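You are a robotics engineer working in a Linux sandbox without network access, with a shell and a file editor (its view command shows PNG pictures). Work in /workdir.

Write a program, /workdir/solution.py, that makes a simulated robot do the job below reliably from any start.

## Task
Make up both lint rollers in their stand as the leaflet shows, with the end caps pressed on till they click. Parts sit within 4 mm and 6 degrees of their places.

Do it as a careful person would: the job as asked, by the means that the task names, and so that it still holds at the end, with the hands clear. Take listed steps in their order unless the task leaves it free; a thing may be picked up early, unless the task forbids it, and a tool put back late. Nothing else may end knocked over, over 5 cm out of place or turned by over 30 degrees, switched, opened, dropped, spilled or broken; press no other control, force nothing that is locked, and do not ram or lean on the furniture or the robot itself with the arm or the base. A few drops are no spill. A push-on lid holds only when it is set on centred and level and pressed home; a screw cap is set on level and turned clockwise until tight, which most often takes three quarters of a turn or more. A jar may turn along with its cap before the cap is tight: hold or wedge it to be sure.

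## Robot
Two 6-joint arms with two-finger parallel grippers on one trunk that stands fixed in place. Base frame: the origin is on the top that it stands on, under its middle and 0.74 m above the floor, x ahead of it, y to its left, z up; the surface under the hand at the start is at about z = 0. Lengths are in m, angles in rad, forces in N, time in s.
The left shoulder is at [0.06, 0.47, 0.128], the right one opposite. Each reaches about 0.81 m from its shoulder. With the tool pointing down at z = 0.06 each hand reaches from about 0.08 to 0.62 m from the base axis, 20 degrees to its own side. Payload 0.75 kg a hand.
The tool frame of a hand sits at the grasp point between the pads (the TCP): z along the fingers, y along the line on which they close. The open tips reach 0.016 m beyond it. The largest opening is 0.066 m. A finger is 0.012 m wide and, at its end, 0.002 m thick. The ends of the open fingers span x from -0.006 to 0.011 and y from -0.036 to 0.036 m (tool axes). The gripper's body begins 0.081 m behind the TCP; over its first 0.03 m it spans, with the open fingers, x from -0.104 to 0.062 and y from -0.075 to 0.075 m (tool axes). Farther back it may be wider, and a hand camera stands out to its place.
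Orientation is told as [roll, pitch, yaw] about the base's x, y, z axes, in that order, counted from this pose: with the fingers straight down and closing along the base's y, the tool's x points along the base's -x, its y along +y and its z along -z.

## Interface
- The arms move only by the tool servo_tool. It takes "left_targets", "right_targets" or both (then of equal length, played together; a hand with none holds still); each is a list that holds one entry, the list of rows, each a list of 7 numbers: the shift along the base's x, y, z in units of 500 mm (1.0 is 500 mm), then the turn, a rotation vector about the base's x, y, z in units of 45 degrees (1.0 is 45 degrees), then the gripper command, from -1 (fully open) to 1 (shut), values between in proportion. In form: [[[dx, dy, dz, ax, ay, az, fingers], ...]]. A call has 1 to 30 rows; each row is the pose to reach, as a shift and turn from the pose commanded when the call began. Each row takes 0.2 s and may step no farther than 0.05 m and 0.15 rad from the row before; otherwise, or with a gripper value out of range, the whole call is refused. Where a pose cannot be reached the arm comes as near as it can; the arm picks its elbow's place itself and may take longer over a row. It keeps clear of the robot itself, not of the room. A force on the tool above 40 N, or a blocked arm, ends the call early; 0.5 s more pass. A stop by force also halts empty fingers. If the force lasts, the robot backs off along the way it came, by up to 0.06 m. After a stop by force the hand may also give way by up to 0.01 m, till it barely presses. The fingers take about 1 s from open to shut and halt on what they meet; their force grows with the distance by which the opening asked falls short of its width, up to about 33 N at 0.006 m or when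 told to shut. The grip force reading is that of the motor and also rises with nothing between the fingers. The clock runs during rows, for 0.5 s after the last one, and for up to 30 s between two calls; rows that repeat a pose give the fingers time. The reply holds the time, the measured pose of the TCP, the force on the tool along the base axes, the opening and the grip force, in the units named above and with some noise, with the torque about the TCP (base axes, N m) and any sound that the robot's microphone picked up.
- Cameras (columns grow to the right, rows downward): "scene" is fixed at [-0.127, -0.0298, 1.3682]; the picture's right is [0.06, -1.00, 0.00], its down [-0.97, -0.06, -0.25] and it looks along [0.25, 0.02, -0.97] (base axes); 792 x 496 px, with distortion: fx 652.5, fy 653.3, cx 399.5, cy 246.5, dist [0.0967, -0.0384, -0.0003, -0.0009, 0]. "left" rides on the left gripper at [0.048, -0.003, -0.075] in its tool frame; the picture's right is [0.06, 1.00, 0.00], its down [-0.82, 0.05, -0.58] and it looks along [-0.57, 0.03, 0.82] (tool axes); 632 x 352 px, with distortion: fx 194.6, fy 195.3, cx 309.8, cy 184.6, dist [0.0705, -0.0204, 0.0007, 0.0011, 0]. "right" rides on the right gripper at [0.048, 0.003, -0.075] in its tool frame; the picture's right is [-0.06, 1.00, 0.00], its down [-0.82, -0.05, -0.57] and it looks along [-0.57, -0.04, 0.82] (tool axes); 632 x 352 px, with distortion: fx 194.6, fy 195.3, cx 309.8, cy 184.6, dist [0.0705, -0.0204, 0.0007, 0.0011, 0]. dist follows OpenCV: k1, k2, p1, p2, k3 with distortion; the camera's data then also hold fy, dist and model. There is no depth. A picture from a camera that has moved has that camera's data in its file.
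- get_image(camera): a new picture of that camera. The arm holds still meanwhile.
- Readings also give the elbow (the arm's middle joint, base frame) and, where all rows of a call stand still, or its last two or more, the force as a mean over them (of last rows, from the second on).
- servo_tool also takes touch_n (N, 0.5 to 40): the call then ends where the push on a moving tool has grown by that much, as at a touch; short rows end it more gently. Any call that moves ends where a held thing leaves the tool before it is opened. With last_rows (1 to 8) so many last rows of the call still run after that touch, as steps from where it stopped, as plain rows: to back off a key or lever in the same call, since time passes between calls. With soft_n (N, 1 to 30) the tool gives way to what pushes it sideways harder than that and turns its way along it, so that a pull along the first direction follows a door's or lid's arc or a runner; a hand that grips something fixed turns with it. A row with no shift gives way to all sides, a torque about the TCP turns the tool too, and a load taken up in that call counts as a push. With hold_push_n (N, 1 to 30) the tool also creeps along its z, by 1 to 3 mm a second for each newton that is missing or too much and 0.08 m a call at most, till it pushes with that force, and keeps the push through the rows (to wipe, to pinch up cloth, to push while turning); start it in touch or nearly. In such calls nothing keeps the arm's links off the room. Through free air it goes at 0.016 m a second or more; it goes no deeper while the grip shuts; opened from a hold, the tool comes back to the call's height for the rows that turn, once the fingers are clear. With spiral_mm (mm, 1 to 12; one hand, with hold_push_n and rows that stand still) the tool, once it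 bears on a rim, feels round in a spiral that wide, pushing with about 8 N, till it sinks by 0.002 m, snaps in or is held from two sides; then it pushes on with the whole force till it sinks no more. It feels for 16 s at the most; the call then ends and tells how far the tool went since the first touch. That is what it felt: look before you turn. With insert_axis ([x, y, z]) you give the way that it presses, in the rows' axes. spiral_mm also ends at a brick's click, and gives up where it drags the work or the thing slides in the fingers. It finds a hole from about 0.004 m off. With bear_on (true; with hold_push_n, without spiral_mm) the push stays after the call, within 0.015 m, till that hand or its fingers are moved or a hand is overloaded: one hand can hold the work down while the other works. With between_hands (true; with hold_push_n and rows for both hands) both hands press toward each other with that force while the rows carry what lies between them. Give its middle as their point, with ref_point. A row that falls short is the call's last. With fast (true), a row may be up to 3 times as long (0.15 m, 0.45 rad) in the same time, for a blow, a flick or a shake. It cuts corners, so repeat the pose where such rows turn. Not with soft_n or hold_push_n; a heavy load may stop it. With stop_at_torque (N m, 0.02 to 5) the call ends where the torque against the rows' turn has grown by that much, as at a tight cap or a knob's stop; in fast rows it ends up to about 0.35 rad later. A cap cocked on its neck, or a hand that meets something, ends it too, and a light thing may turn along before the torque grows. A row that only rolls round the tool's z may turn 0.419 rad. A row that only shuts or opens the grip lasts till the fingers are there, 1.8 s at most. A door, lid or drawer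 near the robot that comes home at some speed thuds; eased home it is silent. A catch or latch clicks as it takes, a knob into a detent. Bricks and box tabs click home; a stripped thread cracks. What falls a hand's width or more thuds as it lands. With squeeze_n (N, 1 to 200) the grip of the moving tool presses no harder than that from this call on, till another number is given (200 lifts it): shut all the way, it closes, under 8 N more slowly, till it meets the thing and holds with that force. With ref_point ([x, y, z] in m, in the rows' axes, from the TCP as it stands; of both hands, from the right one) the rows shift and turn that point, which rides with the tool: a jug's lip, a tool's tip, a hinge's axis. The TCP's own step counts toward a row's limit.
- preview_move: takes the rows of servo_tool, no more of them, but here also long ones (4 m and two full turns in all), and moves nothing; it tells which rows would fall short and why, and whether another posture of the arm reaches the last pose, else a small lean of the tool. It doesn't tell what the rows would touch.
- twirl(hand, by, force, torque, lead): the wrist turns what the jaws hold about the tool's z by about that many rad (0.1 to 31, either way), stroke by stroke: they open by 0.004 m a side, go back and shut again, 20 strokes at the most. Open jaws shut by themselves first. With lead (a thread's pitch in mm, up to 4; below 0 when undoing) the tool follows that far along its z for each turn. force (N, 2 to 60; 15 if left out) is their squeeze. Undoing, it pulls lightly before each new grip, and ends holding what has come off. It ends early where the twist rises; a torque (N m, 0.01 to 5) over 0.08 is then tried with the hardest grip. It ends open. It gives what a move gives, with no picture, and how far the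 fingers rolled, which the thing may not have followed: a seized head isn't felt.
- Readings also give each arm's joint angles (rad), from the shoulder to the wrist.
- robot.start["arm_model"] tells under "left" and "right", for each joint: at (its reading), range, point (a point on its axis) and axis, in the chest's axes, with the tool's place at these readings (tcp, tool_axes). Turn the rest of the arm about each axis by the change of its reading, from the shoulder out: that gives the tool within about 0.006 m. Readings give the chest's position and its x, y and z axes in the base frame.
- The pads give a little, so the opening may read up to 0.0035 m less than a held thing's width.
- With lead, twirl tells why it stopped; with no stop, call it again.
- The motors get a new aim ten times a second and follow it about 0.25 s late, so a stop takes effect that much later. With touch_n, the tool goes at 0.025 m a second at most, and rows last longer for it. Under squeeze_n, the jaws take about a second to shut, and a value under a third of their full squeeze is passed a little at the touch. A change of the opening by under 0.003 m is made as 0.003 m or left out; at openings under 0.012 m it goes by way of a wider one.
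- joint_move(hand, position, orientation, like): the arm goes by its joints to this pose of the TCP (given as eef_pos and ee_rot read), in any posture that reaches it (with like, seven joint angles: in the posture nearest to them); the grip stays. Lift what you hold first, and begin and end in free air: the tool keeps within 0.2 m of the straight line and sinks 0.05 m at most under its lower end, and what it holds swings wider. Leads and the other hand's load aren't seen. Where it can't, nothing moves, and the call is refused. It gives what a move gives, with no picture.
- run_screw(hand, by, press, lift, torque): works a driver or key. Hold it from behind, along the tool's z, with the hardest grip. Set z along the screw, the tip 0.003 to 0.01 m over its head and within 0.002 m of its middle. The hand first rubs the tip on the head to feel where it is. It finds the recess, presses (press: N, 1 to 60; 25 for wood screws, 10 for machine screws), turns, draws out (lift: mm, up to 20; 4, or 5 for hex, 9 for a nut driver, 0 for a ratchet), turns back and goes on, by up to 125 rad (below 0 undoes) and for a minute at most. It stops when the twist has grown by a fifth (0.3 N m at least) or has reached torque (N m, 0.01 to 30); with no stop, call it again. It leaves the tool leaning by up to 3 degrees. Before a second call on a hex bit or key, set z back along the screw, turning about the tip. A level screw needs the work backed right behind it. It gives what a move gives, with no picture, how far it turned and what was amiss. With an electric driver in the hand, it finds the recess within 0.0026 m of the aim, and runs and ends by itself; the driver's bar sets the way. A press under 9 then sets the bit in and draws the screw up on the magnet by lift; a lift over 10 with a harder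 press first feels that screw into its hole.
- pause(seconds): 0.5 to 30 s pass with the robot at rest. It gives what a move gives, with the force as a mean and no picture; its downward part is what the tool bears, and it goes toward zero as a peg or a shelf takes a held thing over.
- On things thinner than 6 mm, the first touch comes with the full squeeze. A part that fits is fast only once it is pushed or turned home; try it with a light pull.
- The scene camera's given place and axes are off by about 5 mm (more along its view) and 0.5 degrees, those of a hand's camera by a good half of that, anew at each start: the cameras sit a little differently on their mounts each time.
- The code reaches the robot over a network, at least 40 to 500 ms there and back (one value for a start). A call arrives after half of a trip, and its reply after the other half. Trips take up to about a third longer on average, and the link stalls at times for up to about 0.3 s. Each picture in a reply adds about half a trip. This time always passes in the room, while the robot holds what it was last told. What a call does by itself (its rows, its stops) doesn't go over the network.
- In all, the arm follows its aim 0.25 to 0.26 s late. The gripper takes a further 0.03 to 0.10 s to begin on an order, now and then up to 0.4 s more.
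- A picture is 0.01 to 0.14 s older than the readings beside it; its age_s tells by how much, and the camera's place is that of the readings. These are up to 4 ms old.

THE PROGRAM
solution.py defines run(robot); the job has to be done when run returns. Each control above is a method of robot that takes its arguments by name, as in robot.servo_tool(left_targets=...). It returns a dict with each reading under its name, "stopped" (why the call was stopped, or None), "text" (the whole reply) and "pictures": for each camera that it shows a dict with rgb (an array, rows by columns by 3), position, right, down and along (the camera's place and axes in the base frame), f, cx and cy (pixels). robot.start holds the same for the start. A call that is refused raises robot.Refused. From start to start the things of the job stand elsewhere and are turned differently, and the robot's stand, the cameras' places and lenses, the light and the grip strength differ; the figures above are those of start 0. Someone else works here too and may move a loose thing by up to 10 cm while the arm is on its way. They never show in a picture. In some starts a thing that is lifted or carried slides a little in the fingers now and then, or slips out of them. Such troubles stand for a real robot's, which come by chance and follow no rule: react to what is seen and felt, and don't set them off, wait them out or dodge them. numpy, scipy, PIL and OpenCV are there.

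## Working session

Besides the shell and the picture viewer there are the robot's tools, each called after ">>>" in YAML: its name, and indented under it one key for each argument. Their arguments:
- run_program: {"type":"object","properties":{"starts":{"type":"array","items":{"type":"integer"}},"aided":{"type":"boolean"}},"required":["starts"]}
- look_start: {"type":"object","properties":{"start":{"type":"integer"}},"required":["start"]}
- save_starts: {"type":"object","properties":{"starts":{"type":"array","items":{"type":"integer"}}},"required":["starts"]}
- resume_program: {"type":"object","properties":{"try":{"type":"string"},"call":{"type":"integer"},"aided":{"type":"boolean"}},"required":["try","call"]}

Start 0 reads:
clock: 0.0
left_eef_pos: [0.3547, 0.2229, 0.2386]
left_ee_rot: [0.007, 0.007, 0.0]
left_ft_force: [0.8, -1.3, 0.6]
left_torque: [0.0, 0.06, 0.0]
left_opening: 0.0659
left_finger_force: 0.1
left_joint angles: [0.698, 0.093, 0.0, 1.421, -0.002, 1.639, 0.698]
left_elbow: [0.127, 0.4139, 0.421]
right_eef_pos: [0.2776, -0.0845, 0.2841]
right_ee_rot: [-0.01, 0.005, 0.001]
right_ft_force: [0.5, 0.4, 0.2]
right_torque: [-0.02, -0.01, -0.01]
right_opening: 0.0659
right_finger_force: 0.1
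right_joint angles: [1.058, 0.358, 0.0, 0.888, 0.0, 1.908, 1.056]
right_elbow: [0.1389, -0.33, 0.3879]
chest position: [-0.0001, 0.0001, 0.128]
chest axes: [[1.0, 0.0, 0.0], [0.0, 1.0, 0.0], [0.0, 0.0, 1.0]]
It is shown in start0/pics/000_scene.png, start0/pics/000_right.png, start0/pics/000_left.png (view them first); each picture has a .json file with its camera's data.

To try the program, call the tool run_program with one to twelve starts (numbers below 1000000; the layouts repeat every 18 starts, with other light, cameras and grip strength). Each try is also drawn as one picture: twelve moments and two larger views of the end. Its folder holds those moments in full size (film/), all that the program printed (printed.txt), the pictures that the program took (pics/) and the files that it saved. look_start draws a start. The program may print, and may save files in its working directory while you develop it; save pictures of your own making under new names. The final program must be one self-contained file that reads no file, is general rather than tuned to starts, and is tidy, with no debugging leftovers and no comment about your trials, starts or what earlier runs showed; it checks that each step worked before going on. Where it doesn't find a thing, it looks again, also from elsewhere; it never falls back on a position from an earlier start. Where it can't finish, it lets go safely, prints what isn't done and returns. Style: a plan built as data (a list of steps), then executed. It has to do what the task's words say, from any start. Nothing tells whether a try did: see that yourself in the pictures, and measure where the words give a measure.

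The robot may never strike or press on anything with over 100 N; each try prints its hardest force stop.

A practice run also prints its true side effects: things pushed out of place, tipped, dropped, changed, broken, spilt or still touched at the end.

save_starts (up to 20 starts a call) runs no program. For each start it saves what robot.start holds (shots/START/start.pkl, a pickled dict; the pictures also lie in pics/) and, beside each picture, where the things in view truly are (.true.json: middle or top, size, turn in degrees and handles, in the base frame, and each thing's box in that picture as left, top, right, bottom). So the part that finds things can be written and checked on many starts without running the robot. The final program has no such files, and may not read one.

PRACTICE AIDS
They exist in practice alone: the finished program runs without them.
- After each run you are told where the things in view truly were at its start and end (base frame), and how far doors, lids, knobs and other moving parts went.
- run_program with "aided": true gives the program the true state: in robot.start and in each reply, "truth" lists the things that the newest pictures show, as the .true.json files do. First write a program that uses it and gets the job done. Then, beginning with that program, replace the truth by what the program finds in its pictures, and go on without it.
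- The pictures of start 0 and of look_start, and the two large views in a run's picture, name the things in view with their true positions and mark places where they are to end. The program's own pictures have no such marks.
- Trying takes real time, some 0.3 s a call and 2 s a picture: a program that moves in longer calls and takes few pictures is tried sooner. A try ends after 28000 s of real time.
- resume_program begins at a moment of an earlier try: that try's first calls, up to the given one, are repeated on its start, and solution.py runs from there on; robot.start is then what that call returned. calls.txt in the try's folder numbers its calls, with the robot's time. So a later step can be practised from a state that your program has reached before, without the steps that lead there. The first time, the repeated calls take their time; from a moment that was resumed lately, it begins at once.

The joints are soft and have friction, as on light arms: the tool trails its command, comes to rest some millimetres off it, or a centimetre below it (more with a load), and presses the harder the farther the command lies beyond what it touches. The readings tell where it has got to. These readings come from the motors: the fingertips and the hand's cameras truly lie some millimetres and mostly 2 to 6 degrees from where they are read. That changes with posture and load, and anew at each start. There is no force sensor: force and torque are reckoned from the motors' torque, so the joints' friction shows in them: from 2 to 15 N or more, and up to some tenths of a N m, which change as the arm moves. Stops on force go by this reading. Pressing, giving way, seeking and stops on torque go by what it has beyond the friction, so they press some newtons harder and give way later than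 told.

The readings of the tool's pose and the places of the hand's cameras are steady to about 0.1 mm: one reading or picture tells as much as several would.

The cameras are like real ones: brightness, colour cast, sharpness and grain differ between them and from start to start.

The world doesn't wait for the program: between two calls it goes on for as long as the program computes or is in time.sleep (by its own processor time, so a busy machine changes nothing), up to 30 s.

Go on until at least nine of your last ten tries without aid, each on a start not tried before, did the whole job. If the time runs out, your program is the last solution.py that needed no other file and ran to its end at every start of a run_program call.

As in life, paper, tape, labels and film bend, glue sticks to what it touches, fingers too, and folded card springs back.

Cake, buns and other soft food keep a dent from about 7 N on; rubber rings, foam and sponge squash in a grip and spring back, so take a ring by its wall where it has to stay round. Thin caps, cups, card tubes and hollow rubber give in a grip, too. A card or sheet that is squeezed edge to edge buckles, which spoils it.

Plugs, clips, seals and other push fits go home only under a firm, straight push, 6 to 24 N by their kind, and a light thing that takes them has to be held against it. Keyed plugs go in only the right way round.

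```bash
cd /workdir; ls -laR . | head -50; for f in start0/pics/*.json; do echo $f; cat $f; echo; done; nproc; free -g; python3 -c "import cv2, scipy, numpy; print(cv2.__version__, scipy.__version__, numpy.__version__)"
```

```text
.:
total 16
drwxr-xr-x  4 agent agent 4096 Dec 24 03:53 .
drwxr-xr-x 22 root  root  4096 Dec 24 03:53 ..
drwxr-xr-x  2 agent agent 4096 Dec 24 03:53 pics
drwxr-xr-x  3 agent agent 4096 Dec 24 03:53 start0

./pics:
total 8
drwxr-xr-x 2 agent agent 4096 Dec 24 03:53 .
drwxr-xr-x 4 agent agent 4096 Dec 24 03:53 ..

./start0:
total 12
drwxr-xr-x 3 agent agent 4096 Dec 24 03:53 .
drwxr-xr-x 4 agent agent 4096 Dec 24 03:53 ..
drwxr-xr-x 2 agent agent 4096 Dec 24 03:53 pics

./start0/pics:
total 1096
drwxr-xr-x 2 agent agent   4096 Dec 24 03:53 .
drwxr-xr-x 3 agent agent   4096 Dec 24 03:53 ..
-rw-r--r-- 1 agent agent    274 Jan  1  1970 000_left.json
-rw-r--r-- 1 agent agent 301326 Jan  1  1970 000_left.png
-rw-r--r-- 1 agent agent    279 Jan  1  1970 000_right.json
-rw-r--r-- 1 agent agent 298991 Jan  1  1970 000_right.png
-rw-r--r-- 1 agent agent    277 Jan  1  1970 000_scene.json
-rw-r--r-- 1 agent agent 498610 Jan  1  1970 000_scene.png
start0/pics/000_left.json
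{"position": [0.3073, 0.2184, 0.3144], "right": [-0.0593, 0.9982, 0.0081], "down": [0.8208, 0.0441, 0.5693], "along": [0.568, 0.0404, -0.822], "f": 194.6, "cx": 309.8, "cy": 184.6, "fy": 195.3, "dist": [0.0705, -0.0204, 0.0007, 0.0011, 0], "model": "radial", "age_s": 0.024}
start0/pics/000_right.json
{"position": [0.2309, -0.0808, 0.3598], "right": [0.0587, 0.9982, -0.0112], "down": [0.8205, -0.0419, 0.5702], "along": [0.5687, -0.0427, -0.8215], "f": 194.6, "cx": 309.8, "cy": 184.6, "fy": 195.3, "dist": [0.0705, -0.0204, 0.0007, 0.0011, 0], "model": "radial", "age_s": 0.038}
start0/pics/000_scene.json
{"position": [-0.127, -0.0298, 1.3682], "right": [0.0645, -0.9979, 0.0], "down": [-0.9667, -0.0624, -0.248], "along": [0.2475, 0.016, -0.9688], "f": 652.5, "cx": 399.5, "cy": 246.5, "fy": 653.3, "dist": [0.0967, -0.0384, -0.0003, -0.0009, 0], "model": "radial", "age_s": 0.081}
2
               total        used        free      shared  buff/cache   available
Mem:               3           0           3           0           0           3
Swap:              0           0           0
4.12.0 1.16.1 2.3.5
```

View /workdir/start0/pics/000_scene.png

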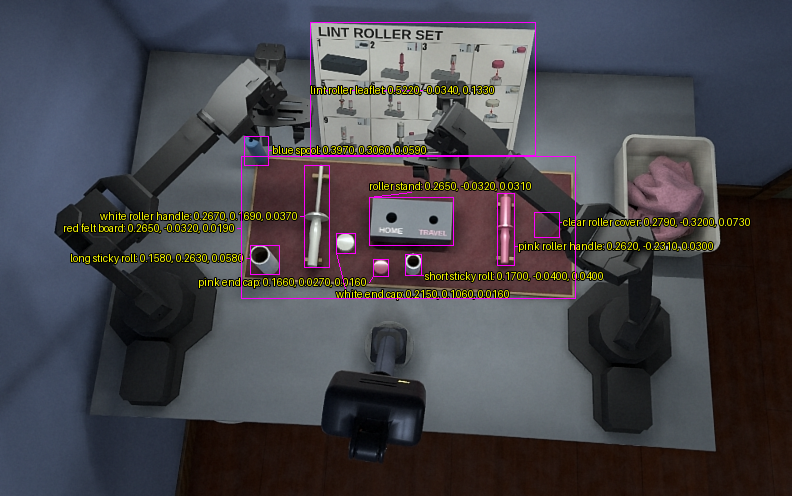

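View /workdir/start0/pics/000_right.png

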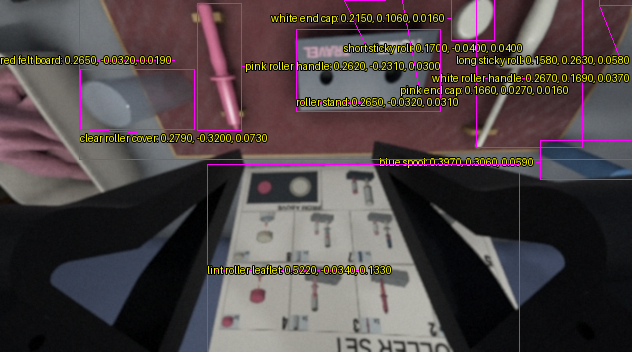

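View /workdir/start0/pics/000_left.png

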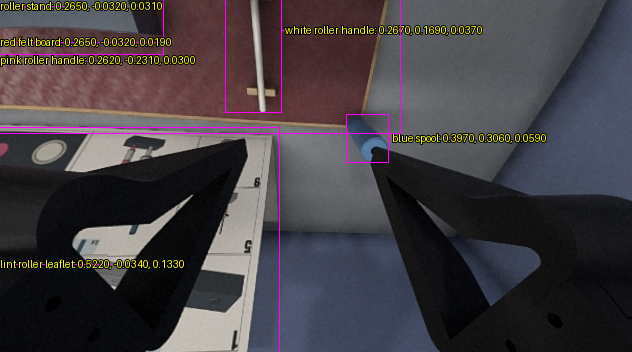

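>>> save_starts:
  starts: [0,1,2,3,4,5,6,7,8,9,10,11,12,13,14,15,16,17]

```text
shots/0: start.pkl, pics/000_scene.true.json, pics/000_right.true.json, pics/000_left.true.json
shots/1: start.pkl, pics/000_scene.true.json, pics/000_right.true.json, pics/000_left.true.json
shots/2: start.pkl, pics/000_scene.true.json, pics/000_right.true.json, pics/000_left.true.json
shots/3: start.pkl, pics/000_scene.true.json, pics/000_right.true.json, pics/000_left.true.json
shots/4: start.pkl, pics/000_scene.true.json, pics/000_right.true.json, pics/000_left.true.json
shots/5: start.pkl, pics/000_scene.true.json, pics/000_right.true.json, pics/000_left.true.json
shots/6: start.pkl, pics/000_scene.true.json, pics/000_right.true.json, pics/000_left.true.json
shots/7: start.pkl, pics/000_scene.true.json, pics/000_right.true.json, pics/000_left.true.json
shots/8: start.pkl, pics/000_scene.true.json, pics/000_right.true.json, pics/000_left.true.json
shots/9: start.pkl, pics/000_scene.true.json, pics/000_right.true.json, pics/000_left.true.json
shots/10: start.pkl, pics/000_scene.true.json, pics/000_right.true.json, pics/000_left.true.json
shots/11: start.pkl, pics/000_scene.true.json, pics/000_right.true.json, pics/000_left.true.json
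shots/12: start.pkl, pics/000_scene.true.json, pics/000_right.true.json, pics/000_left.true.json
shots/13: start.pkl, pics/000_scene.true.json, pics/000_right.true.json, pics/000_left.true.json
shots/14: start.pkl, pics/000_scene.true.json, pics/000_right.true.json, pics/000_left.true.json
shots/15: start.pkl, pics/000_scene.true.json, pics/000_right.true.json, pics/000_left.true.json
shots/16: start.pkl, pics/000_scene.true.json, pics/000_right.true.json, pics/000_left.true.json
shots/17: start.pkl, pics/000_scene.true.json, pics/000_right.true.json, pics/000_left.true.json
```

```bash
cd /workdir; ls shots/0 shots/0/pics; cat shots/0/pics/000_scene.true.json; echo; python3 -c "
import pickle
s=pickle.load(open('shots/0/start.pkl','rb'))
for k,v in s.items():
    if k=='pictures':
        for c,d in v.items(): print(c,{a:(b.shape if a=='rgb' else b) for a,b in d.items()})
    else: print(k,repr(v))
"
```

```text
shots/0:
pics
start.pkl

shots/0/pics:
000_left.json
000_left.png
000_left.true.json
000_right.json
000_right.png
000_right.true.json
000_scene.json
000_scene.png
000_scene.true.json
{"time_s": 0.0, "things": [{"name": "pink roller handle", "centre": [0.262, -0.231, 0.03], "size": [0.035, 0.035, 0.155], "yaw": -90.0, "tilt": 90, "foot_top_z": [0.01, 0.05], "box": [497, 193, 514, 265]}, {"name": "short sticky roll", "centre": [0.17, -0.04, 0.04], "size": [0.032, 0.032, 0.064], "yaw": 31.0, "tilt": 0, "foot_top_z": [0.008, 0.072], "box": [405, 254, 421, 275]}, {"name": "white roller handle", "centre": [0.267, 0.169, 0.037], "size": [0.052, 0.052, 0.224], "yaw": -90.0, "tilt": 90, "foot_top_z": [0.007, 0.066], "box": [304, 165, 329, 267]}, {"name": "blue spool", "centre": [0.397, 0.306, 0.059], "size": [0.03, 0.03, 0.102], "yaw": -71.0, "tilt": 0, "foot_top_z": [0.008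, 0.11], "box": [244, 136, 268, 165]}, {"name": "long sticky roll", "centre": [0.158, 0.263, 0.058], "size": [0.039, 0.039, 0.1], "yaw": -158.0, "tilt": 0, "foot_top_z": [0.008, 0.108], "box": [250, 245, 279, 274]}, {"name": "clear roller cover", "centre": [0.279, -0.32, 0.073], "size": [0.05, 0.05, 0.13], "yaw": -107.0, "tilt": 0, "foot_top_z": [0.008, 0.138], "box": [534, 212, 559, 237]}, {"name": "pink end cap", "centre": [0.166, 0.027, 0.016], "size": [0.033, 0.033, 0.016], "yaw": -60.0, "tilt": 0, "foot_top_z": [0.008, 0.024], "box": [373, 259, 388, 276]}, {"name": "white end cap", "centre": [0.215, 0.106, 0.016], "size": [0.039, 0.039, 0.016], "yaw": -172.0, "tilt": 0, "foot_top_z": [0.008, 0.024], "box": [336, 233, 355, 253]}, {"name": "roller stand", "centre": [0.265, -0.032, 0.031], "size": [0.17, 0.084, 0.046], "yaw": -90.0, "tilt": 0, "foot_top_z": [0.008, 0.054], "box": [369, 197, 453, 245]}, {"name": "red felt board", "centre": [0.265, -0.032, 0.019], "size": [0.7, 0.28, 0.037], "yaw": -90.0, "tilt": 0, "foot_top_z": [0.0, 0.037], "box": [241, 156, 575, 298]}, {"name": "lint roller leaflet", "centre": [0.522, -0.034, 0.133], "size": [0.42, 0.193, 0.265], "yaw": -89.0, "tilt": 0, "foot_top_z": [0.0, 0.265], "box": [310, 22, 535, 155]}]}
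stopped None
text 'clock: 0.0\nleft_eef_pos: [0.3547, 0.2229, 0.2386]\nleft_ee_rot: [0.007, 0.007, 0.0]\nleft_ft_force: [0.8, -1.3, 0.6]\nleft_torque: [0.0, 0.06, 0.0]\nleft_opening: 0.0659\nleft_finger_force: 0.1\nleft_joint angles: [0.698, 0.093, 0.0, 1.421, -0.002, 1.639, 0.698]\nleft_elbow: [0.127, 0.4139, 0.421]\nright_eef_pos: [0.2776, -0.0845, 0.2841]\nright_ee_rot: [-0.01, 0.005, 0.001]\nright_ft_force: [0.5, 0.4, 0.2]\nright_torque: [-0.02, -0.01, -0.01]\nright_opening: 0.0659\nright_finger_force: 0.1\nright_joint angles: [1.058, 0.358, 0.0, 0.888, 0.0, 1.908, 1.056]\nright_elbow: [0.1389, -0.33, 0.3879]\nchest position: [-0.0001, 0.0001, 0.128]\nchest axes: [[1.0, 0.0, 0.0], [0.0, 1.0, 0.0], [0.0, 0.0, 1.0]]'
clock 0.0
left_eef_pos [0.3547, 0.2229, 0.2386]
left_ee_rot [0.007, 0.007, 0.0]
left_ft_force [0.8, -1.3, 0.6]
left_torque [0.0, 0.06, 0.0]
left_opening 0.0659
left_finger_force 0.1
left_joint angles [0.698, 0.093, 0.0, 1.421, -0.002, 1.639, 0.698]
left_elbow [0.127, 0.4139, 0.421]
right_eef_pos [0.2776, -0.0845, 0.2841]
right_ee_rot [-0.01, 0.005, 0.001]
right_ft_force [0.5, 0.4, 0.2]
right_torque [-0.02, -0.01, -0.01]
right_opening 0.0659
right_finger_force 0.1
right_joint angles [1.058, 0.358, 0.0, 0.888, 0.0, 1.908, 1.056]
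right_elbow [0.1389, -0.33, 0.3879]
chest position [-0.0001, 0.0001, 0.128]
chest axes [[1.0, 0.0, 0.0], [0.0, 1.0, 0.0], [0.0, 0.0, 1.0]]
scene {'position': array([-0.127 , -0.0298,  1.3682]), 'right': array([ 0.0645, -0.9979,  0.    ]), 'down': array([-0.9667, -0.0624, -0.248 ]), 'along': array([ 0.2475,  0.016 , -0.9688]), 'f': 652.5, 'cx': 399.5, 'cy': 246.5, 'fy': 653.3, 'dist': array([ 0.0967, -0.0384, -0.0003, -0.0009,  0.    ]), 'model': 'radial', 'age_s': 0.081, 'rgb': (496, 792, 3)}
right {'position': array([ 0.2309, -0.0808,  0.3598]), 'right': array([ 0.0587,  0.9982, -0.0112]), 'down': array([ 0.8205, -0.0419,  0.5702]), 'along': array([ 0.5687, -0.0427, -0.8215]), 'f': 194.6, 'cx': 309.8, 'cy': 184.6, 'fy': 195.3, 'dist': array([ 0.0705, -0.0204,  0.0007,  0.0011,  0.    ]), 'model': 'radial', 'age_s': 0.038, 'rgb': (352, 632, 3)}
left {'position': array([0.3073, 0.2184, 0.3144]), 'right': array([-0.0593,  0.9982,  0.0081]), 'down': array([0.8208, 0.0441, 0.5693]), 'along': array([ 0.568 ,  0.0404, -0.822 ]), 'f': 194.6, 'cx': 309.8, 'cy': 184.6, 'fy': 195.3, 'dist': array([ 0.0705, -0.0204,  0.0007,  0.0011,  0.    ]), 'model': 'radial', 'age_s': 0.024, 'rgb': (352, 632, 3)}
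arm_model {'left': {'at': [0.69848, 0.0925, 0.0, 1.42122, -0.00105, 1.63799, 0.69726], 'range': [[-3.05433, 3.05433], [-1.81514, 1.22173], [0.0, 0.0], [0.03491, 3.10669], [-3.05433, 3.05433], [-1.8326, 2.19911], [-3.05433, 3.05433]], 'point': [[0.06, 0.47, -0.048], [0.06, 0.47, 0.0], [0.06, 0.47, 0.0], [0.1267, 0.414, 0.2932], [0.2796, 0.2856, 0.3046], [0.356, 0.2214, 0.3103], [0.3553, 0.2222, 0.2056]], 'axis': [[0.0, 0.0, -1.0], [0.643, 0.7658, 0.0], [0.0, 0.0, 0.0], [0.643, 0.7658, 0.0], [-0.7646, 0.642, -0.0569], [0.643, 0.7659, 0.0011], [0.0071, -0.0074, 0.9999]], 'slides': [False, False, False, False, False, False, False], 'tcp': [0.3547, 0.2229, 0.1106], 'tool_axes': [[-1.0, 0.0003, 0.0064], [0.0003, 1.0, 0.0074], [-0.0064, 0.0074, -1.0]]}, 'right': {'at': [1.05732, 0.35797, 0.0, 0.8882, 0.0, 1.90817, 1.0554], 'range': [[-3.05433, 3.05433], [-1.81514, 1.22173], [0.0, 0.0], [0.03491, 3.10669], [-3.05433, 3.05433], [-1.8326, 2.19911], [-3.05433, 3.05433]], 'point': [[0.06, -0.47, -0.048], [0.06, -0.47, 0.0], [0.06, -0.47, 0.0], [0.139, -0.3299, 0.2602], [0.2321, -0.1648, 0.324], [0.2787, -0.0822, 0.3559], [0.278, -0.0834, 0.2511]], 'axis': [[0.0, 0.0, 1.0], [-0.8711, 0.4912, 0.0], [0.0, 0.0, 0.0], [-0.8711, 0.4912, 0.0], [0.4655, 0.8255, 0.319], [-0.8711, 0.4912, 0.0], [-0.0063, -0.011, -0.9999]], 'slides': [False, False, False, False, False, False, False], 'tcp': [0.2775, -0.0844, 0.1561], 'tool_axes': [[-1.0, -0.0012, 0.0055], [-0.0013, 0.9999, -0.011], [-0.0055, -0.011, -0.9999]]}}
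```

```bash
cd /workdir; python3 -c "
import json,pickle
for i in range(18):
    t=json.load(open(f'shots/{i}/pics/000_scene.true.json'))
    s=pickle.load(open(f'shots/{i}/start.pkl','rb'))
    print('---',i, s['left_eef_pos'], s['right_eef_pos'], s['pictures']['scene']['position'], s['pictures']['scene']['f'], s['pictures']['scene']['rgb'].shape, s['pictures']['left']['f'], s['pictures']['left']['rgb'].shape, s['chest position'], s['arm_model']['left']['point'][1])
    for x in t['things']: print('  ',x['name'].ljust(24),x.get('centre'),x['size'],x['yaw'],x['tilt'], {k:v for k,v in x.items() if k not in ('name','centre','size','yaw','tilt','box','foot_top_z')})
"
python3 -c "
from PIL import Image
for k in range(3):
    W=Image.new('RGB',(792*2,496*3))
    for j in range(6):
        im=Image.open(f'/workdir/shots/{k*6+j}/pics/000_scene.png')
        W.paste(im,((j%2)*792,(j//2)*496))
    W.save(f'/workdir/pics/sheet{k}.png')
"
```

```text
--- 0 [0.3547, 0.2229, 0.2386] [0.2776, -0.0845, 0.2841] [-0.127  -0.0298  1.3682] 652.5 (496, 792, 3) 194.6 (352, 632, 3) [-0.0001, 0.0001, 0.128] [0.06, 0.47, 0.0]
   pink roller handle       [0.262, -0.231, 0.03] [0.035, 0.035, 0.155] -90.0 90 {}
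   short sticky roll        [0.17, -0.04, 0.04] [0.032, 0.032, 0.064] 31.0 0 {}
   white roller handle      [0.267, 0.169, 0.037] [0.052, 0.052, 0.224] -90.0 90 {}
   blue spool               [0.397, 0.306, 0.059] [0.03, 0.03, 0.102] -71.0 0 {}
   long sticky roll         [0.158, 0.263, 0.058] [0.039, 0.039, 0.1] -158.0 0 {}
   clear roller cover       [0.279, -0.32, 0.073] [0.05, 0.05, 0.13] -107.0 0 {}
   pink end cap             [0.166, 0.027, 0.016] [0.033, 0.033, 0.016] -60.0 0 {}
   white end cap            [0.215, 0.106, 0.016] [0.039, 0.039, 0.016] -172.0 0 {}
   roller stand             [0.265, -0.032, 0.031] [0.17, 0.084, 0.046] -90.0 0 {}
   red felt board           [0.265, -0.032, 0.019] [0.7, 0.28, 0.037] -90.0 0 {}
   lint roller leaflet      [0.522, -0.034, 0.133] [0.42, 0.193, 0.265] -89.0 0 {}
--- 1 [0.3121, 0.1679, 0.2581] [0.3444, -0.0818, 0.2366] [-0.3953 -0.8629  0.9532] 652.5 (496, 792, 3) 194.6 (352, 632, 3) [0.0003, -0.0, 0.128] [0.06, 0.47, 0.0]
   pink roller handle       [0.263, -0.231, 0.03] [0.035, 0.035, 0.155] -90.0 90 {}
   short sticky roll        [0.255, -0.323, 0.04] [0.032, 0.032, 0.064] 168.0 0 {}
   white roller handle      [0.267, 0.169, 0.037] [0.052, 0.052, 0.224] -90.0 90 {}
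   blue spool               [0.395, 0.293, 0.059] [0.03, 0.03, 0.102] -150.0 0 {}
   long sticky roll         [0.103, 0.301, 0.05] [0.039, 0.039, 0.1] 158.0 0 {}
   clear roller cover       [0.401, -0.334, 0.073] [0.05, 0.05, 0.13] 118.0 0 {}
   pink end cap             [0.114, -0.093, 0.013] [0.033, 0.033, 0.016] 153.0 19 {}
   white end cap            [0.171, 0.241, 0.016] [0.039, 0.039, 0.016] 6.0 0 {}
   roller stand             [0.265, -0.032, 0.031] [0.17, 0.084, 0.046] -90.0 0 {}
   lint roller leaflet      [0.531, -0.014, 0.133] [0.42, 0.193, 0.265] -89.0 0 {}
   red felt board           [0.265, -0.032, 0.019] [0.7, 0.28, 0.037] -90.0 0 {}
--- 2 [0.3271, 0.1367, 0.2378] [0.3323, -0.1219, 0.2374] [ 0.0887 -0.5302  0.8784] 491.3 (496, 792, 3) 194.6 (352, 632, 3) [-0.0, 0.0001, 0.1279] [0.06, 0.47, 0.0]
   pink roller handle       [0.363, -0.231, 0.03] [0.035, 0.035, 0.155] -90.0 90 {}
   short sticky roll        [0.35, -0.351, 0.04] [0.032, 0.032, 0.064] 178.0 0 {}
   white roller handle      [0.367, 0.169, 0.037] [0.052, 0.052, 0.224] -90.0 90 {}
   blue spool               [0.235, 0.022, 0.059] [0.03, 0.03, 0.102] 51.0 0 {}
   long sticky roll         [0.446, 0.281, 0.058] [0.039, 0.039, 0.1] 96.0 0 {}
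   clear roller cover       [0.426, -0.353, 0.073] [0.05, 0.05, 0.13] 93.0 0 {}
   pink end cap             [0.202, -0.079, 0.008] [0.033, 0.033, 0.016] -134.0 0 {}
   white end cap            [0.214, 0.204, 0.013] [0.039, 0.039, 0.016] 176.0 17 {}
   roller stand             [0.365, -0.032, 0.031] [0.17, 0.084, 0.046] -90.0 0 {}
   red felt board           [0.365, -0.032, 0.019] [0.7, 0.28, 0.037] -90.0 0 {}
   lint roller leaflet      [0.622, -0.037, 0.133] [0.42, 0.193, 0.265] -90.0 0 {}
--- 3 [0.3336, 0.1195, 0.2368] [0.3264, -0.1386, 0.2739] [-0.0851  0.0411  1.3892] 652.5 (496, 792, 3) 194.6 (352, 632, 3) [-0.0001, -0.0, 0.1279] [0.06, 0.47, 0.0]
   pink roller handle       [0.362, -0.181, 0.03] [0.035, 0.035, 0.155] -90.0 90 {}
   short sticky roll        [0.325, -0.369, 0.032] [0.032, 0.032, 0.064] 31.0 0 {}
   white roller handle      [0.367, 0.219, 0.037] [0.052, 0.052, 0.224] -90.0 90 {}
   blue spool               [0.269, 0.336, 0.059] [0.03, 0.03, 0.102] 16.0 0 {}
   long sticky roll         [0.268, 0.12, 0.058] [0.039, 0.039, 0.1] 26.0 0 {}
   clear roller cover       [0.406, -0.272, 0.073] [0.05, 0.05, 0.13] -56.0 0 {}
   pink end cap             [0.526, -0.324, 0.008] [0.033, 0.033, 0.016] -2.0 0 {}
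   white end cap            [0.497, 0.315, 0.016] [0.039, 0.039, 0.016] -146.0 0 {}
   roller stand             [0.365, 0.018, 0.031] [0.17, 0.084, 0.046] -90.0 0 {}
   red felt board           [0.365, 0.018, 0.019] [0.7, 0.28, 0.037] -90.0 0 {}
   lint roller leaflet      [0.631, 0.02, 0.133] [0.42, 0.193, 0.265] -91.0 0 {}Traceback (most recent call last):
  File "<string>", line 7, in <module>
    for x in t['things']: print('  ',x['name'].ljust(24),x.get('centre'),x['size'],x['yaw'],x['tilt'], {k:v for k,v in x.items() if k not in ('name','centre','size','yaw','tilt','box','foot_top_z')})
                                                                         ~^^^^^^^^
KeyError: 'size'
```

View /workdir/pics/sheet0.png

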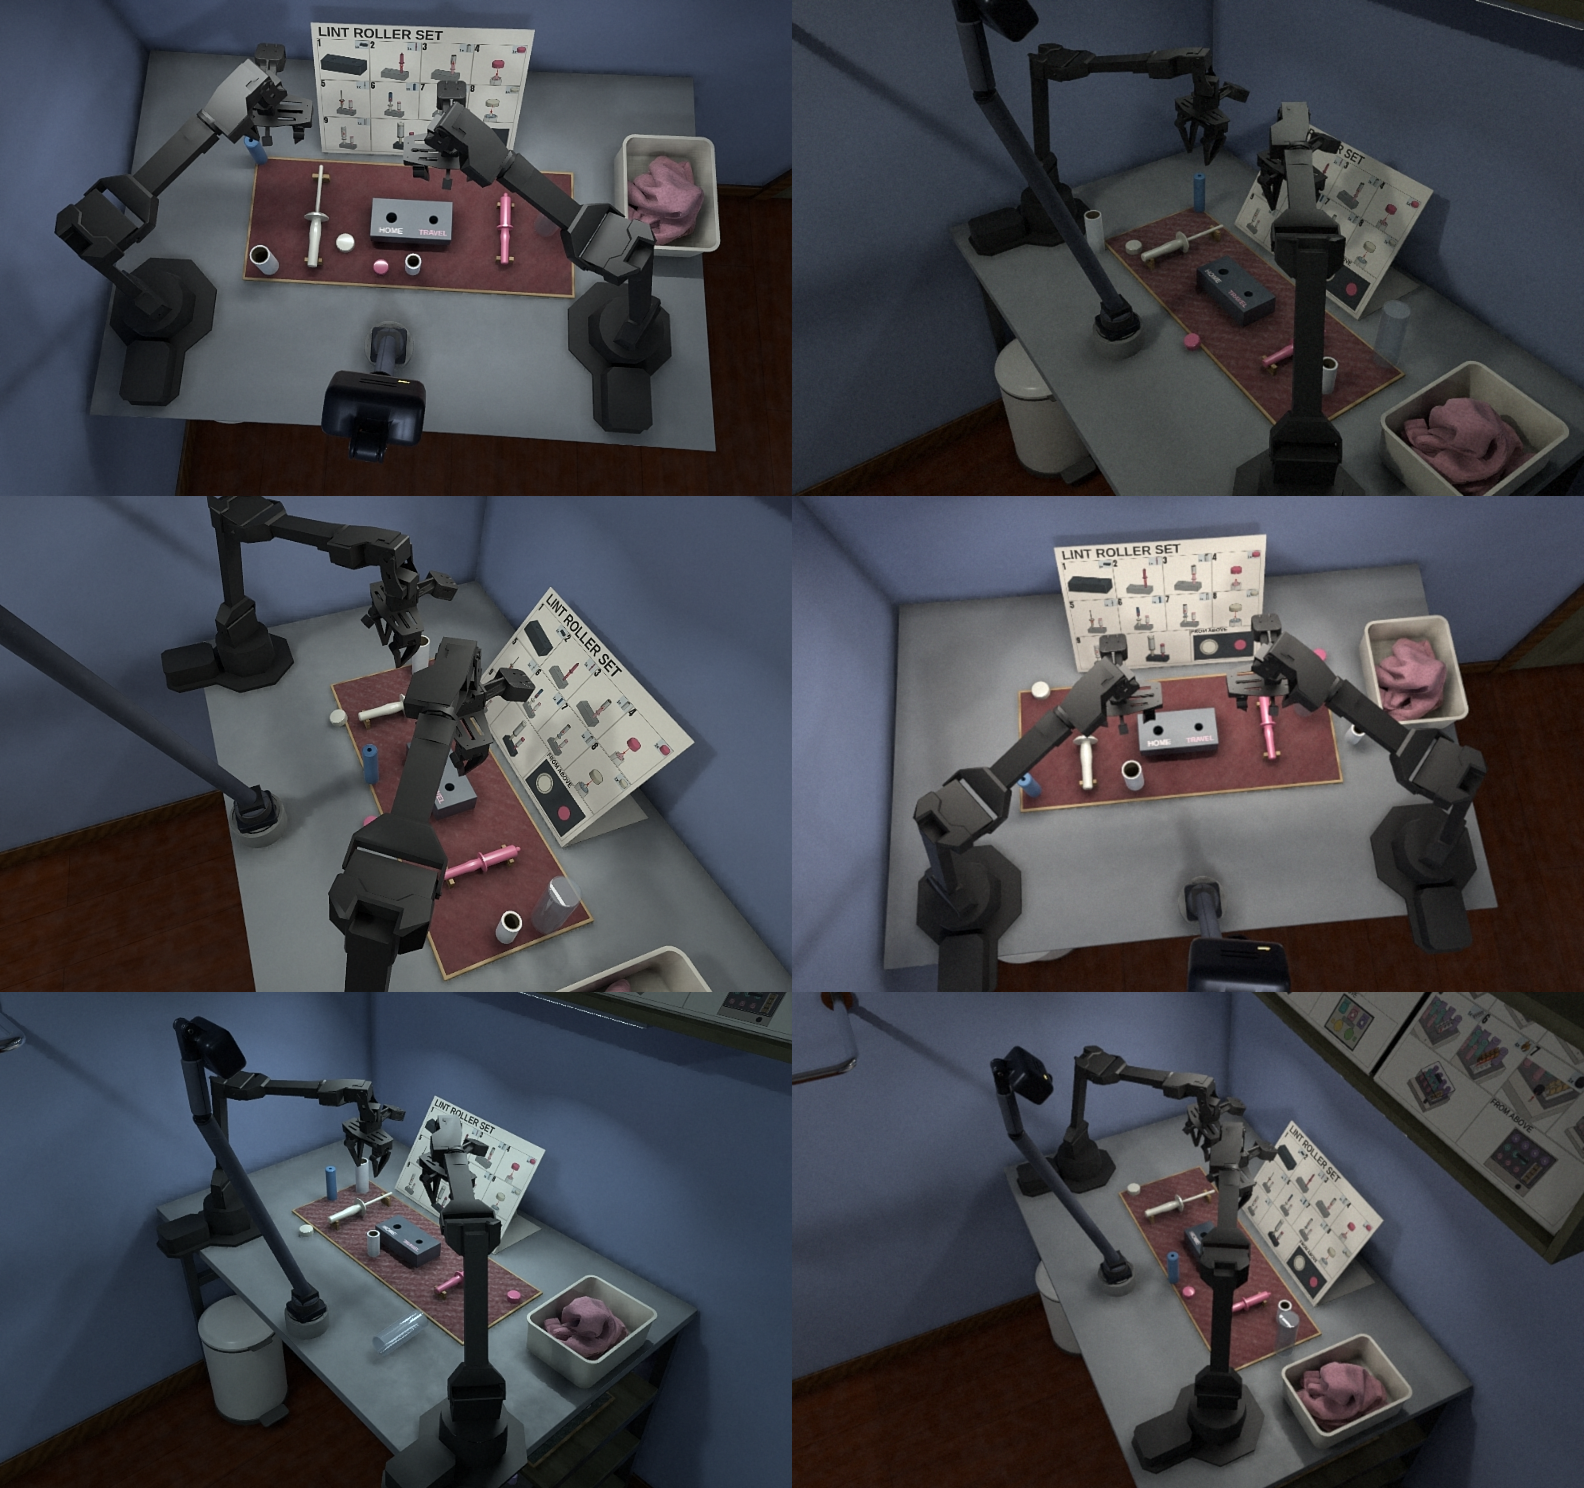

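```bash
cd /workdir; cat > truth.py <<'E'
import json,pickle,glob
def truth(i):
    out={}
    for c in ('scene','left','right'):
        t=json.load(open(f'/workdir/shots/{i}/pics/000_{c}.true.json'))
        for x in t['things']:
            out.setdefault(x['name'],x)
    return out
def start(i): return pickle.load(open(f'/workdir/shots/{i}/start.pkl','rb'))
E
python3 -c "
from truth import *
for i in range(3,18):
    t=truth(i); s=start(i)
    print('---',i, s['pictures']['scene']['position'], s['pictures']['scene']['f'], s['pictures']['left']['f'])
    for n,x in t.items():
        if 'leaflet' in n or 'board' in n: continue
        print('  ',x['name'].ljust(20),x.get('centre'),x.get('yaw'),x.get('tilt'), {k:v for k,v in x.items() if k not in ('name','centre','size','yaw','tilt','box','foot_top_z')} or '')
"
```

```text
--- 3 [-0.0851  0.0411  1.3892] 652.5 194.6
   pink roller handle   [0.362, -0.181, 0.03] -90.0 90 
   short sticky roll    [0.325, -0.369, 0.032] 31.0 0 
   white roller handle  [0.367, 0.219, 0.037] -90.0 90 
   blue spool           [0.269, 0.336, 0.059] 16.0 0 
   long sticky roll     [0.268, 0.12, 0.058] 26.0 0 
   clear roller cover   [0.406, -0.272, 0.073] -56.0 0 
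   pink end cap         [0.526, -0.324, 0.008] -2.0 0 
   white end cap        [0.497, 0.315, 0.016] -146.0 0 
   roller stand         [0.365, 0.018, 0.031] -90.0 0 
   pink t-shirt         [0.434, -0.506, 0.041] None None {'corners': [[0.336, -0.434, 0.017], [0.381, -0.578, 0.01], [0.537, -0.57, 0.016], [0.491, -0.428, 0.021]], 'top_z': 0.132, 'own_corners': [[0.515, -0.51, 0.006], [0.429, -0.529, 0.006], [0.413, -0.424, 0.015], [0.492, -0.565, 0.01]], 'lies_open': 0.16, 'neck': [0.339, -0.453, 0.006]}
--- 4 [-0.5656 -0.975   1.0644] 652.5 194.6
   pink roller handle   [0.362, -0.131, 0.03] -90.0 90 
   short sticky roll    [0.28, 0.106, 0.04] -70.0 0 
   white roller handle  [0.367, 0.269, 0.037] -90.0 90 
   blue spool           [0.352, 0.393, 0.059] -144.0 0 
   long sticky roll     [0.45, 0.373, 0.058] 137.0 0 
   clear roller cover   [0.131, -0.176, 0.025] -86.0 90 
   pink end cap         [0.427, -0.253, 0.016] -171.0 0 
   white end cap        [0.201, 0.305, 0.008] -40.0 0 
   roller stand         [0.365, 0.068, 0.031] -90.0 0 
   pink t-shirt         [0.434, -0.456, 0.041] None None {'corners': [[0.336, -0.384, 0.017], [0.381, -0.528, 0.01], [0.537, -0.52, 0.016], [0.491, -0.378, 0.021]], 'top_z': 0.132, 'own_corners': [[0.515, -0.46, 0.006], [0.429, -0.479, 0.006], [0.413, -0.374, 0.015], [0.492, -0.515, 0.01]], 'lies_open': 0.16, 'neck': [0.339, -0.403, 0.006]}
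   small washing tub    [0.44, -0.452, 0.045] 90.0 0 
--- 5 [-0.2859 -1.0683  1.3983] 652.5 194.6
   pink roller handle   [0.262, -0.231, 0.03] -90.0 90 
   short sticky roll    [0.335, -0.304, 0.04] 138.0 0 
   white roller handle  [0.267, 0.169, 0.037] -90.0 90 
   blue spool           [0.137, -0.064, 0.059] -120.0 0 
   long sticky roll     [0.494, 0.277, 0.019] 96.0 90 
   clear roller cover   [0.293, -0.379, 0.073] -135.0 0 
   pink end cap         [0.153, -0.126, 0.016] 139.0 0 
   white end cap        [0.171, 0.302, 0.016] 88.0 0 
   roller stand         [0.265, -0.032, 0.031] -90.0 0 
--- 6 [-0.2041 -0.5421  0.3385] 652.5 194.6
   pink roller handle   [0.362, -0.131, 0.03] -90.0 90 
   short sticky roll    [0.497, -0.167, 0.04] -138.0 0 
   white roller handle  [0.367, 0.269, 0.037] -90.0 90 
   blue spool           [0.462, 0.407, 0.059] 116.0 0 
   long sticky roll     [0.583, 0.347, 0.02] 91.0 90 
   clear roller cover   [0.266, -0.003, 0.073] 111.0 0 
   pink end cap         [0.315, -0.195, 0.016] 83.0 0 
   white end cap        [0.246, 0.372, 0.016] -57.0 0 
   roller stand         [0.365, 0.068, 0.031] -90.0 0 
--- 7 [-0.0671 -0.6287  1.2405] 652.5 194.6
   pink roller handle   [0.362, -0.131, 0.03] -90.0 90 
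   short sticky roll    [0.562, -0.267, 0.016] 91.0 90 
   white roller handle  [0.367, 0.269, 0.037] -90.0 90 
   blue spool           [0.504, 0.41, 0.059] 33.0 0 
   long sticky roll     [0.378, 0.369, 0.058] -34.0 0 
   clear roller cover   [0.314, -0.211, 0.073] -52.0 0 
   pink end cap         [0.203, 0.129, 0.008] 114.0 0 
   white end cap        [0.213, 0.308, 0.013] -6.0 16 
   roller stand         [0.365, 0.068, 0.031] -90.0 0 
--- 8 [ 0.0608 -0.8153  0.6024] 652.5 194.6
   pink roller handle   [0.313, -0.231, 0.03] -90.0 90 
   short sticky roll    [0.221, -0.112, 0.04] 155.0 0 
   white roller handle  [0.317, 0.169, 0.037] -90.0 90 
   blue spool           [0.228, -0.02, 0.059] 97.0 0 
   long sticky roll     [0.208, 0.061, 0.058] 49.0 0 
   clear roller cover   [0.286, -0.309, 0.073] 160.0 0 
   pink end cap         [0.466, -0.322, 0.013] -165.0 19 
   white end cap        [0.172, -0.043, 0.015] -97.0 25 
   roller stand         [0.315, -0.032, 0.031] -90.0 0 
   pink t-shirt         [0.384, -0.556, 0.041] None None {'corners': [[0.287, -0.484, 0.017], [0.331, -0.628, 0.01], [0.488, -0.62, 0.016], [0.442, -0.478, 0.021]], 'top_z': 0.132, 'own_corners': [[0.465, -0.56, 0.006], [0.379, -0.579, 0.006], [0.364, -0.474, 0.015], [0.442, -0.615, 0.01]], 'lies_open': 0.16, 'neck': [0.289, -0.503, 0.006]}
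   small washing tub    [0.39, -0.552, 0.045] 90.0 0 
--- 9 [-0.5384 -1.0371  1.1267] 652.5 194.6
   pink roller handle   [0.362, -0.181, 0.03] -90.0 90 
   short sticky roll    [0.2, -0.147, 0.032] -164.0 0 
   white roller handle  [0.367, 0.219, 0.037] -90.0 90 
   blue spool           [0.246, 0.11, 0.059] 7.0 0 
   long sticky roll     [0.144, 0.195, 0.019] 91.0 90 
   clear roller cover   [0.43, -0.307, 0.073] 14.0 0 
   pink end cap         [0.208, 0.012, 0.008] -99.0 0 
   white end cap        [0.219, 0.296, 0.014] 9.0 21 
   roller stand         [0.365, 0.018, 0.031] -90.0 0 
--- 10 [-0.281  -0.6064  0.5313] 652.5 194.6
   pink roller handle   [0.263, -0.181, 0.03] -90.0 90 
   short sticky roll    [0.38, -0.304, 0.04] 90.0 0 
   white roller handle  [0.267, 0.219, 0.037] -90.0 90 
   blue spool           [0.213, 0.353, 0.059] 100.0 0 
   long sticky roll     [0.365, 0.448, 0.019] -176.0 90 
   clear roller cover   [0.183, -0.042, 0.073] 96.0 0 
   pink end cap         [0.298, -0.262, 0.016] 18.0 0 
   white end cap        [0.118, 0.244, 0.014] 101.0 20 
   roller stand         [0.265, 0.018, 0.031] -90.0 0 
   pink t-shirt         [0.334, -0.506, 0.041] None None {'corners': [[0.237, -0.434, 0.017], [0.281, -0.578, 0.01], [0.438, -0.57, 0.016], [0.392, -0.428, 0.021]], 'top_z': 0.132, 'own_corners': [[0.415, -0.51, 0.006], [0.329, -0.529, 0.006], [0.314, -0.424, 0.015], [0.392, -0.565, 0.01]], 'lies_open': 0.16, 'neck': [0.239, -0.453, 0.006]}
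   small washing tub    [0.34, -0.502, 0.045] 90.0 0 
--- 11 [-0.4671 -0.7026  1.0819] 652.5 194.6
   pink roller handle   [0.313, -0.231, 0.03] -90.0 90 
   short sticky roll    [0.424, -0.414, 0.032] -68.0 0 
   white roller handle  [0.317, 0.169, 0.037] -90.0 90 
   blue spool           [0.224, 0.287, 0.059] 50.0 0 
   long sticky roll     [0.151, 0.298, 0.05] -47.0 0 
   clear roller cover   [0.32, -0.414, 0.065] -123.0 0 
   pink end cap         [0.165, -0.13, 0.013] 118.0 20 
   white end cap        [0.4, 0.356, 0.008] 154.0 0 
   roller stand         [0.315, -0.032, 0.031] -90.0 0 
--- 12 [-0.0371 -0.5257  0.8528] 563.5 194.6
   pink roller handle   [0.312, -0.181, 0.03] -90.0 90 
   short sticky roll    [0.188, -0.191, 0.04] 103.0 0 
   white roller handle  [0.317, 0.219, 0.037] -90.0 90 
   blue spool           [0.278, 0.361, 0.059] -147.0 0 
   long sticky roll     [0.326, 0.283, 0.058] -99.0 0 
   clear roller cover   [0.442, -0.313, 0.073] 28.0 0 
   pink end cap         [0.359, -0.368, 0.008] -35.0 0 
   white end cap        [0.188, 0.051, 0.016] -59.0 0 
   roller stand         [0.315, 0.018, 0.031] -90.0 0 
   pink t-shirt         [0.384, -0.506, 0.041] None None {'corners': [[0.286, -0.434, 0.017], [0.331, -0.578, 0.01], [0.487, -0.57, 0.016], [0.441, -0.428, 0.021]], 'top_z': 0.132, 'own_corners': [[0.465, -0.51, 0.006], [0.379, -0.529, 0.006], [0.363, -0.424, 0.015], [0.442, -0.565, 0.01]], 'lies_open': 0.16, 'neck': [0.289, -0.453, 0.006]}
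   small washing tub    [0.39, -0.502, 0.045] 90.0 0 
--- 13 [-0.3399 -0.7234  0.9839] 652.5 194.6
   pink roller handle   [0.262, -0.231, 0.03] -90.0 90 
   short sticky roll    [0.213, -0.3, 0.04] -105.0 0 
   white roller handle  [0.267, 0.169, 0.037] -90.0 90 
   blue spool           [0.306, 0.349, 0.051] 164.0 0 
   long sticky roll     [0.376, 0.305, 0.058] 70.0 0 
   clear roller cover   [0.146, -0.086, 0.073] 143.0 0 
   pink end cap         [0.106, -0.216, 0.008] 120.0 0 
   white end cap        [0.17, 0.281, 0.016] 154.0 0 
   roller stand         [0.265, -0.032, 0.031] -90.0 0 
--- 14 [-0.1999 -0.4812  0.9751] 652.5 194.6
   pink roller handle   [0.212, -0.181, 0.03] -90.0 90 
   short sticky roll    [0.222, -0.254, 0.04] -11.0 0 
   white roller handle  [0.217, 0.219, 0.037] -90.0 90 
   blue spool           [0.291, 0.309, 0.059] -43.0 0 
   long sticky roll     [0.312, 0.456, 0.02] -179.0 90 
   clear roller cover   [0.1, -0.021, 0.073] 11.0 0 
   pink end cap         [0.34, -0.32, 0.016] -179.0 0 
   white end cap        [0.099, 0.068, 0.016] 93.0 0 
   pink t-shirt         [0.284, -0.506, 0.041] None None {'corners': [[0.186, -0.435, 0.017], [0.231, -0.578, 0.01], [0.387, -0.57, 0.016], [0.341, -0.428, 0.021]], 'top_z': 0.132, 'own_corners': [[0.365, -0.51, 0.006], [0.279, -0.529, 0.006], [0.263, -0.424, 0.015], [0.342, -0.565, 0.01]], 'lies_open': 0.16, 'neck': [0.189, -0.453, 0.006]}
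   small washing tub    [0.29, -0.502, 0.045] 90.0 0 
   roller stand         [0.215, 0.018, 0.031] -90.0 0 
--- 15 [-0.6081 -1.6974  1.3724] 652.5 194.6
   pink roller handle   [0.263, -0.231, 0.03] -90.0 90 
   short sticky roll    [0.273, -0.325, 0.04] -19.0 0 
   white roller handle  [0.267, 0.169, 0.037] -90.0 90 
   blue spool           [0.41, 0.345, 0.051] -128.0 0 
   long sticky roll     [0.126, 0.074, 0.058] -155.0 0 
   clear roller cover   [0.327, -0.413, 0.065] -38.0 0 
   pink end cap         [0.325, -0.315, 0.016] 175.0 0 
   white end cap        [0.421, 0.273, 0.012] 128.0 14 
   roller stand         [0.265, -0.032, 0.031] -90.0 0 
   pink t-shirt         [0.334, -0.556, 0.041] None None {'corners': [[0.237, -0.484, 0.017], [0.281, -0.628, 0.01], [0.438, -0.62, 0.016], [0.392, -0.478, 0.021]], 'top_z': 0.132, 'own_corners': [[0.415, -0.56, 0.006], [0.329, -0.579, 0.006], [0.314, -0.474, 0.015], [0.392, -0.615, 0.01]], 'lies_open': 0.16, 'neck': [0.239, -0.503, 0.006]}
   small washing tub    [0.34, -0.552, 0.045] 90.0 0 
--- 16 [0.1246 0.0642 1.0429] 535.8 194.6
   pink roller handle   [0.362, -0.181, 0.03] -90.0 90 
   short sticky roll    [0.347, -0.313, 0.04] 178.0 0 
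   white roller handle  [0.367, 0.219, 0.037] -90.0 90 
   blue spool           [0.273, 0.122, 0.059] -109.0 0 
   long sticky roll     [0.146, 0.027, 0.019] -84.0 90 
   clear roller cover   [0.246, -0.223, 0.073] -177.0 0 
   pink end cap         [0.255, -0.079, 0.016] -73.0 0 
   white end cap        [0.41, 0.328, 0.016] 137.0 0 
   roller stand         [0.365, 0.018, 0.031] -90.0 0 
   pink t-shirt         [0.434, -0.506, 0.041] None None {'corners': [[0.336, -0.434, 0.017], [0.381, -0.578, 0.01], [0.537, -0.57, 0.016], [0.491, -0.428, 0.021]], 'top_z': 0.132, 'own_corners': [[0.515, -0.51, 0.006], [0.429, -0.529, 0.006], [0.413, -0.424, 0.015], [0.492, -0.565, 0.01]], 'lies_open': 0.16, 'neck': [0.339, -0.453, 0.006]}
--- 17 [-0.4902 -1.1917  1.1133] 652.5 194.6
   pink roller handle   [0.263, -0.181, 0.03] -90.0 90 
   short sticky roll    [0.26, -0.281, 0.04] 104.0 0 
   white roller handle  [0.267, 0.219, 0.037] -90.0 90 
   blue spool           [0.222, 0.346, 0.059] 152.0 0 
   long sticky roll     [0.141, 0.083, 0.058] 114.0 0 
   clear roller cover   [0.278, -0.37, 0.065] 111.0 0 
   pink end cap         [0.141, -0.191, 0.016] 0.0 0 
   white end cap        [0.306, 0.328, 0.016] 59.0 0 
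   roller stand         [0.265, 0.018, 0.031] -90.0 0 
   pink t-shirt         [0.334, -0.506, 0.041] None None {'corners': [[0.237, -0.434, 0.017], [0.281, -0.578, 0.01], [0.438, -0.57, 0.016], [0.392, -0.428, 0.021]], 'top_z': 0.132, 'own_corners': [[0.415, -0.51, 0.006], [0.329, -0.529, 0.006], [0.314, -0.424, 0.015], [0.392, -0.565, 0.01]], 'lies_open': 0.16, 'neck': [0.239, -0.453, 0.006]}
   small washing tub    [0.34, -0.502, 0.045] 90.0 0 
```

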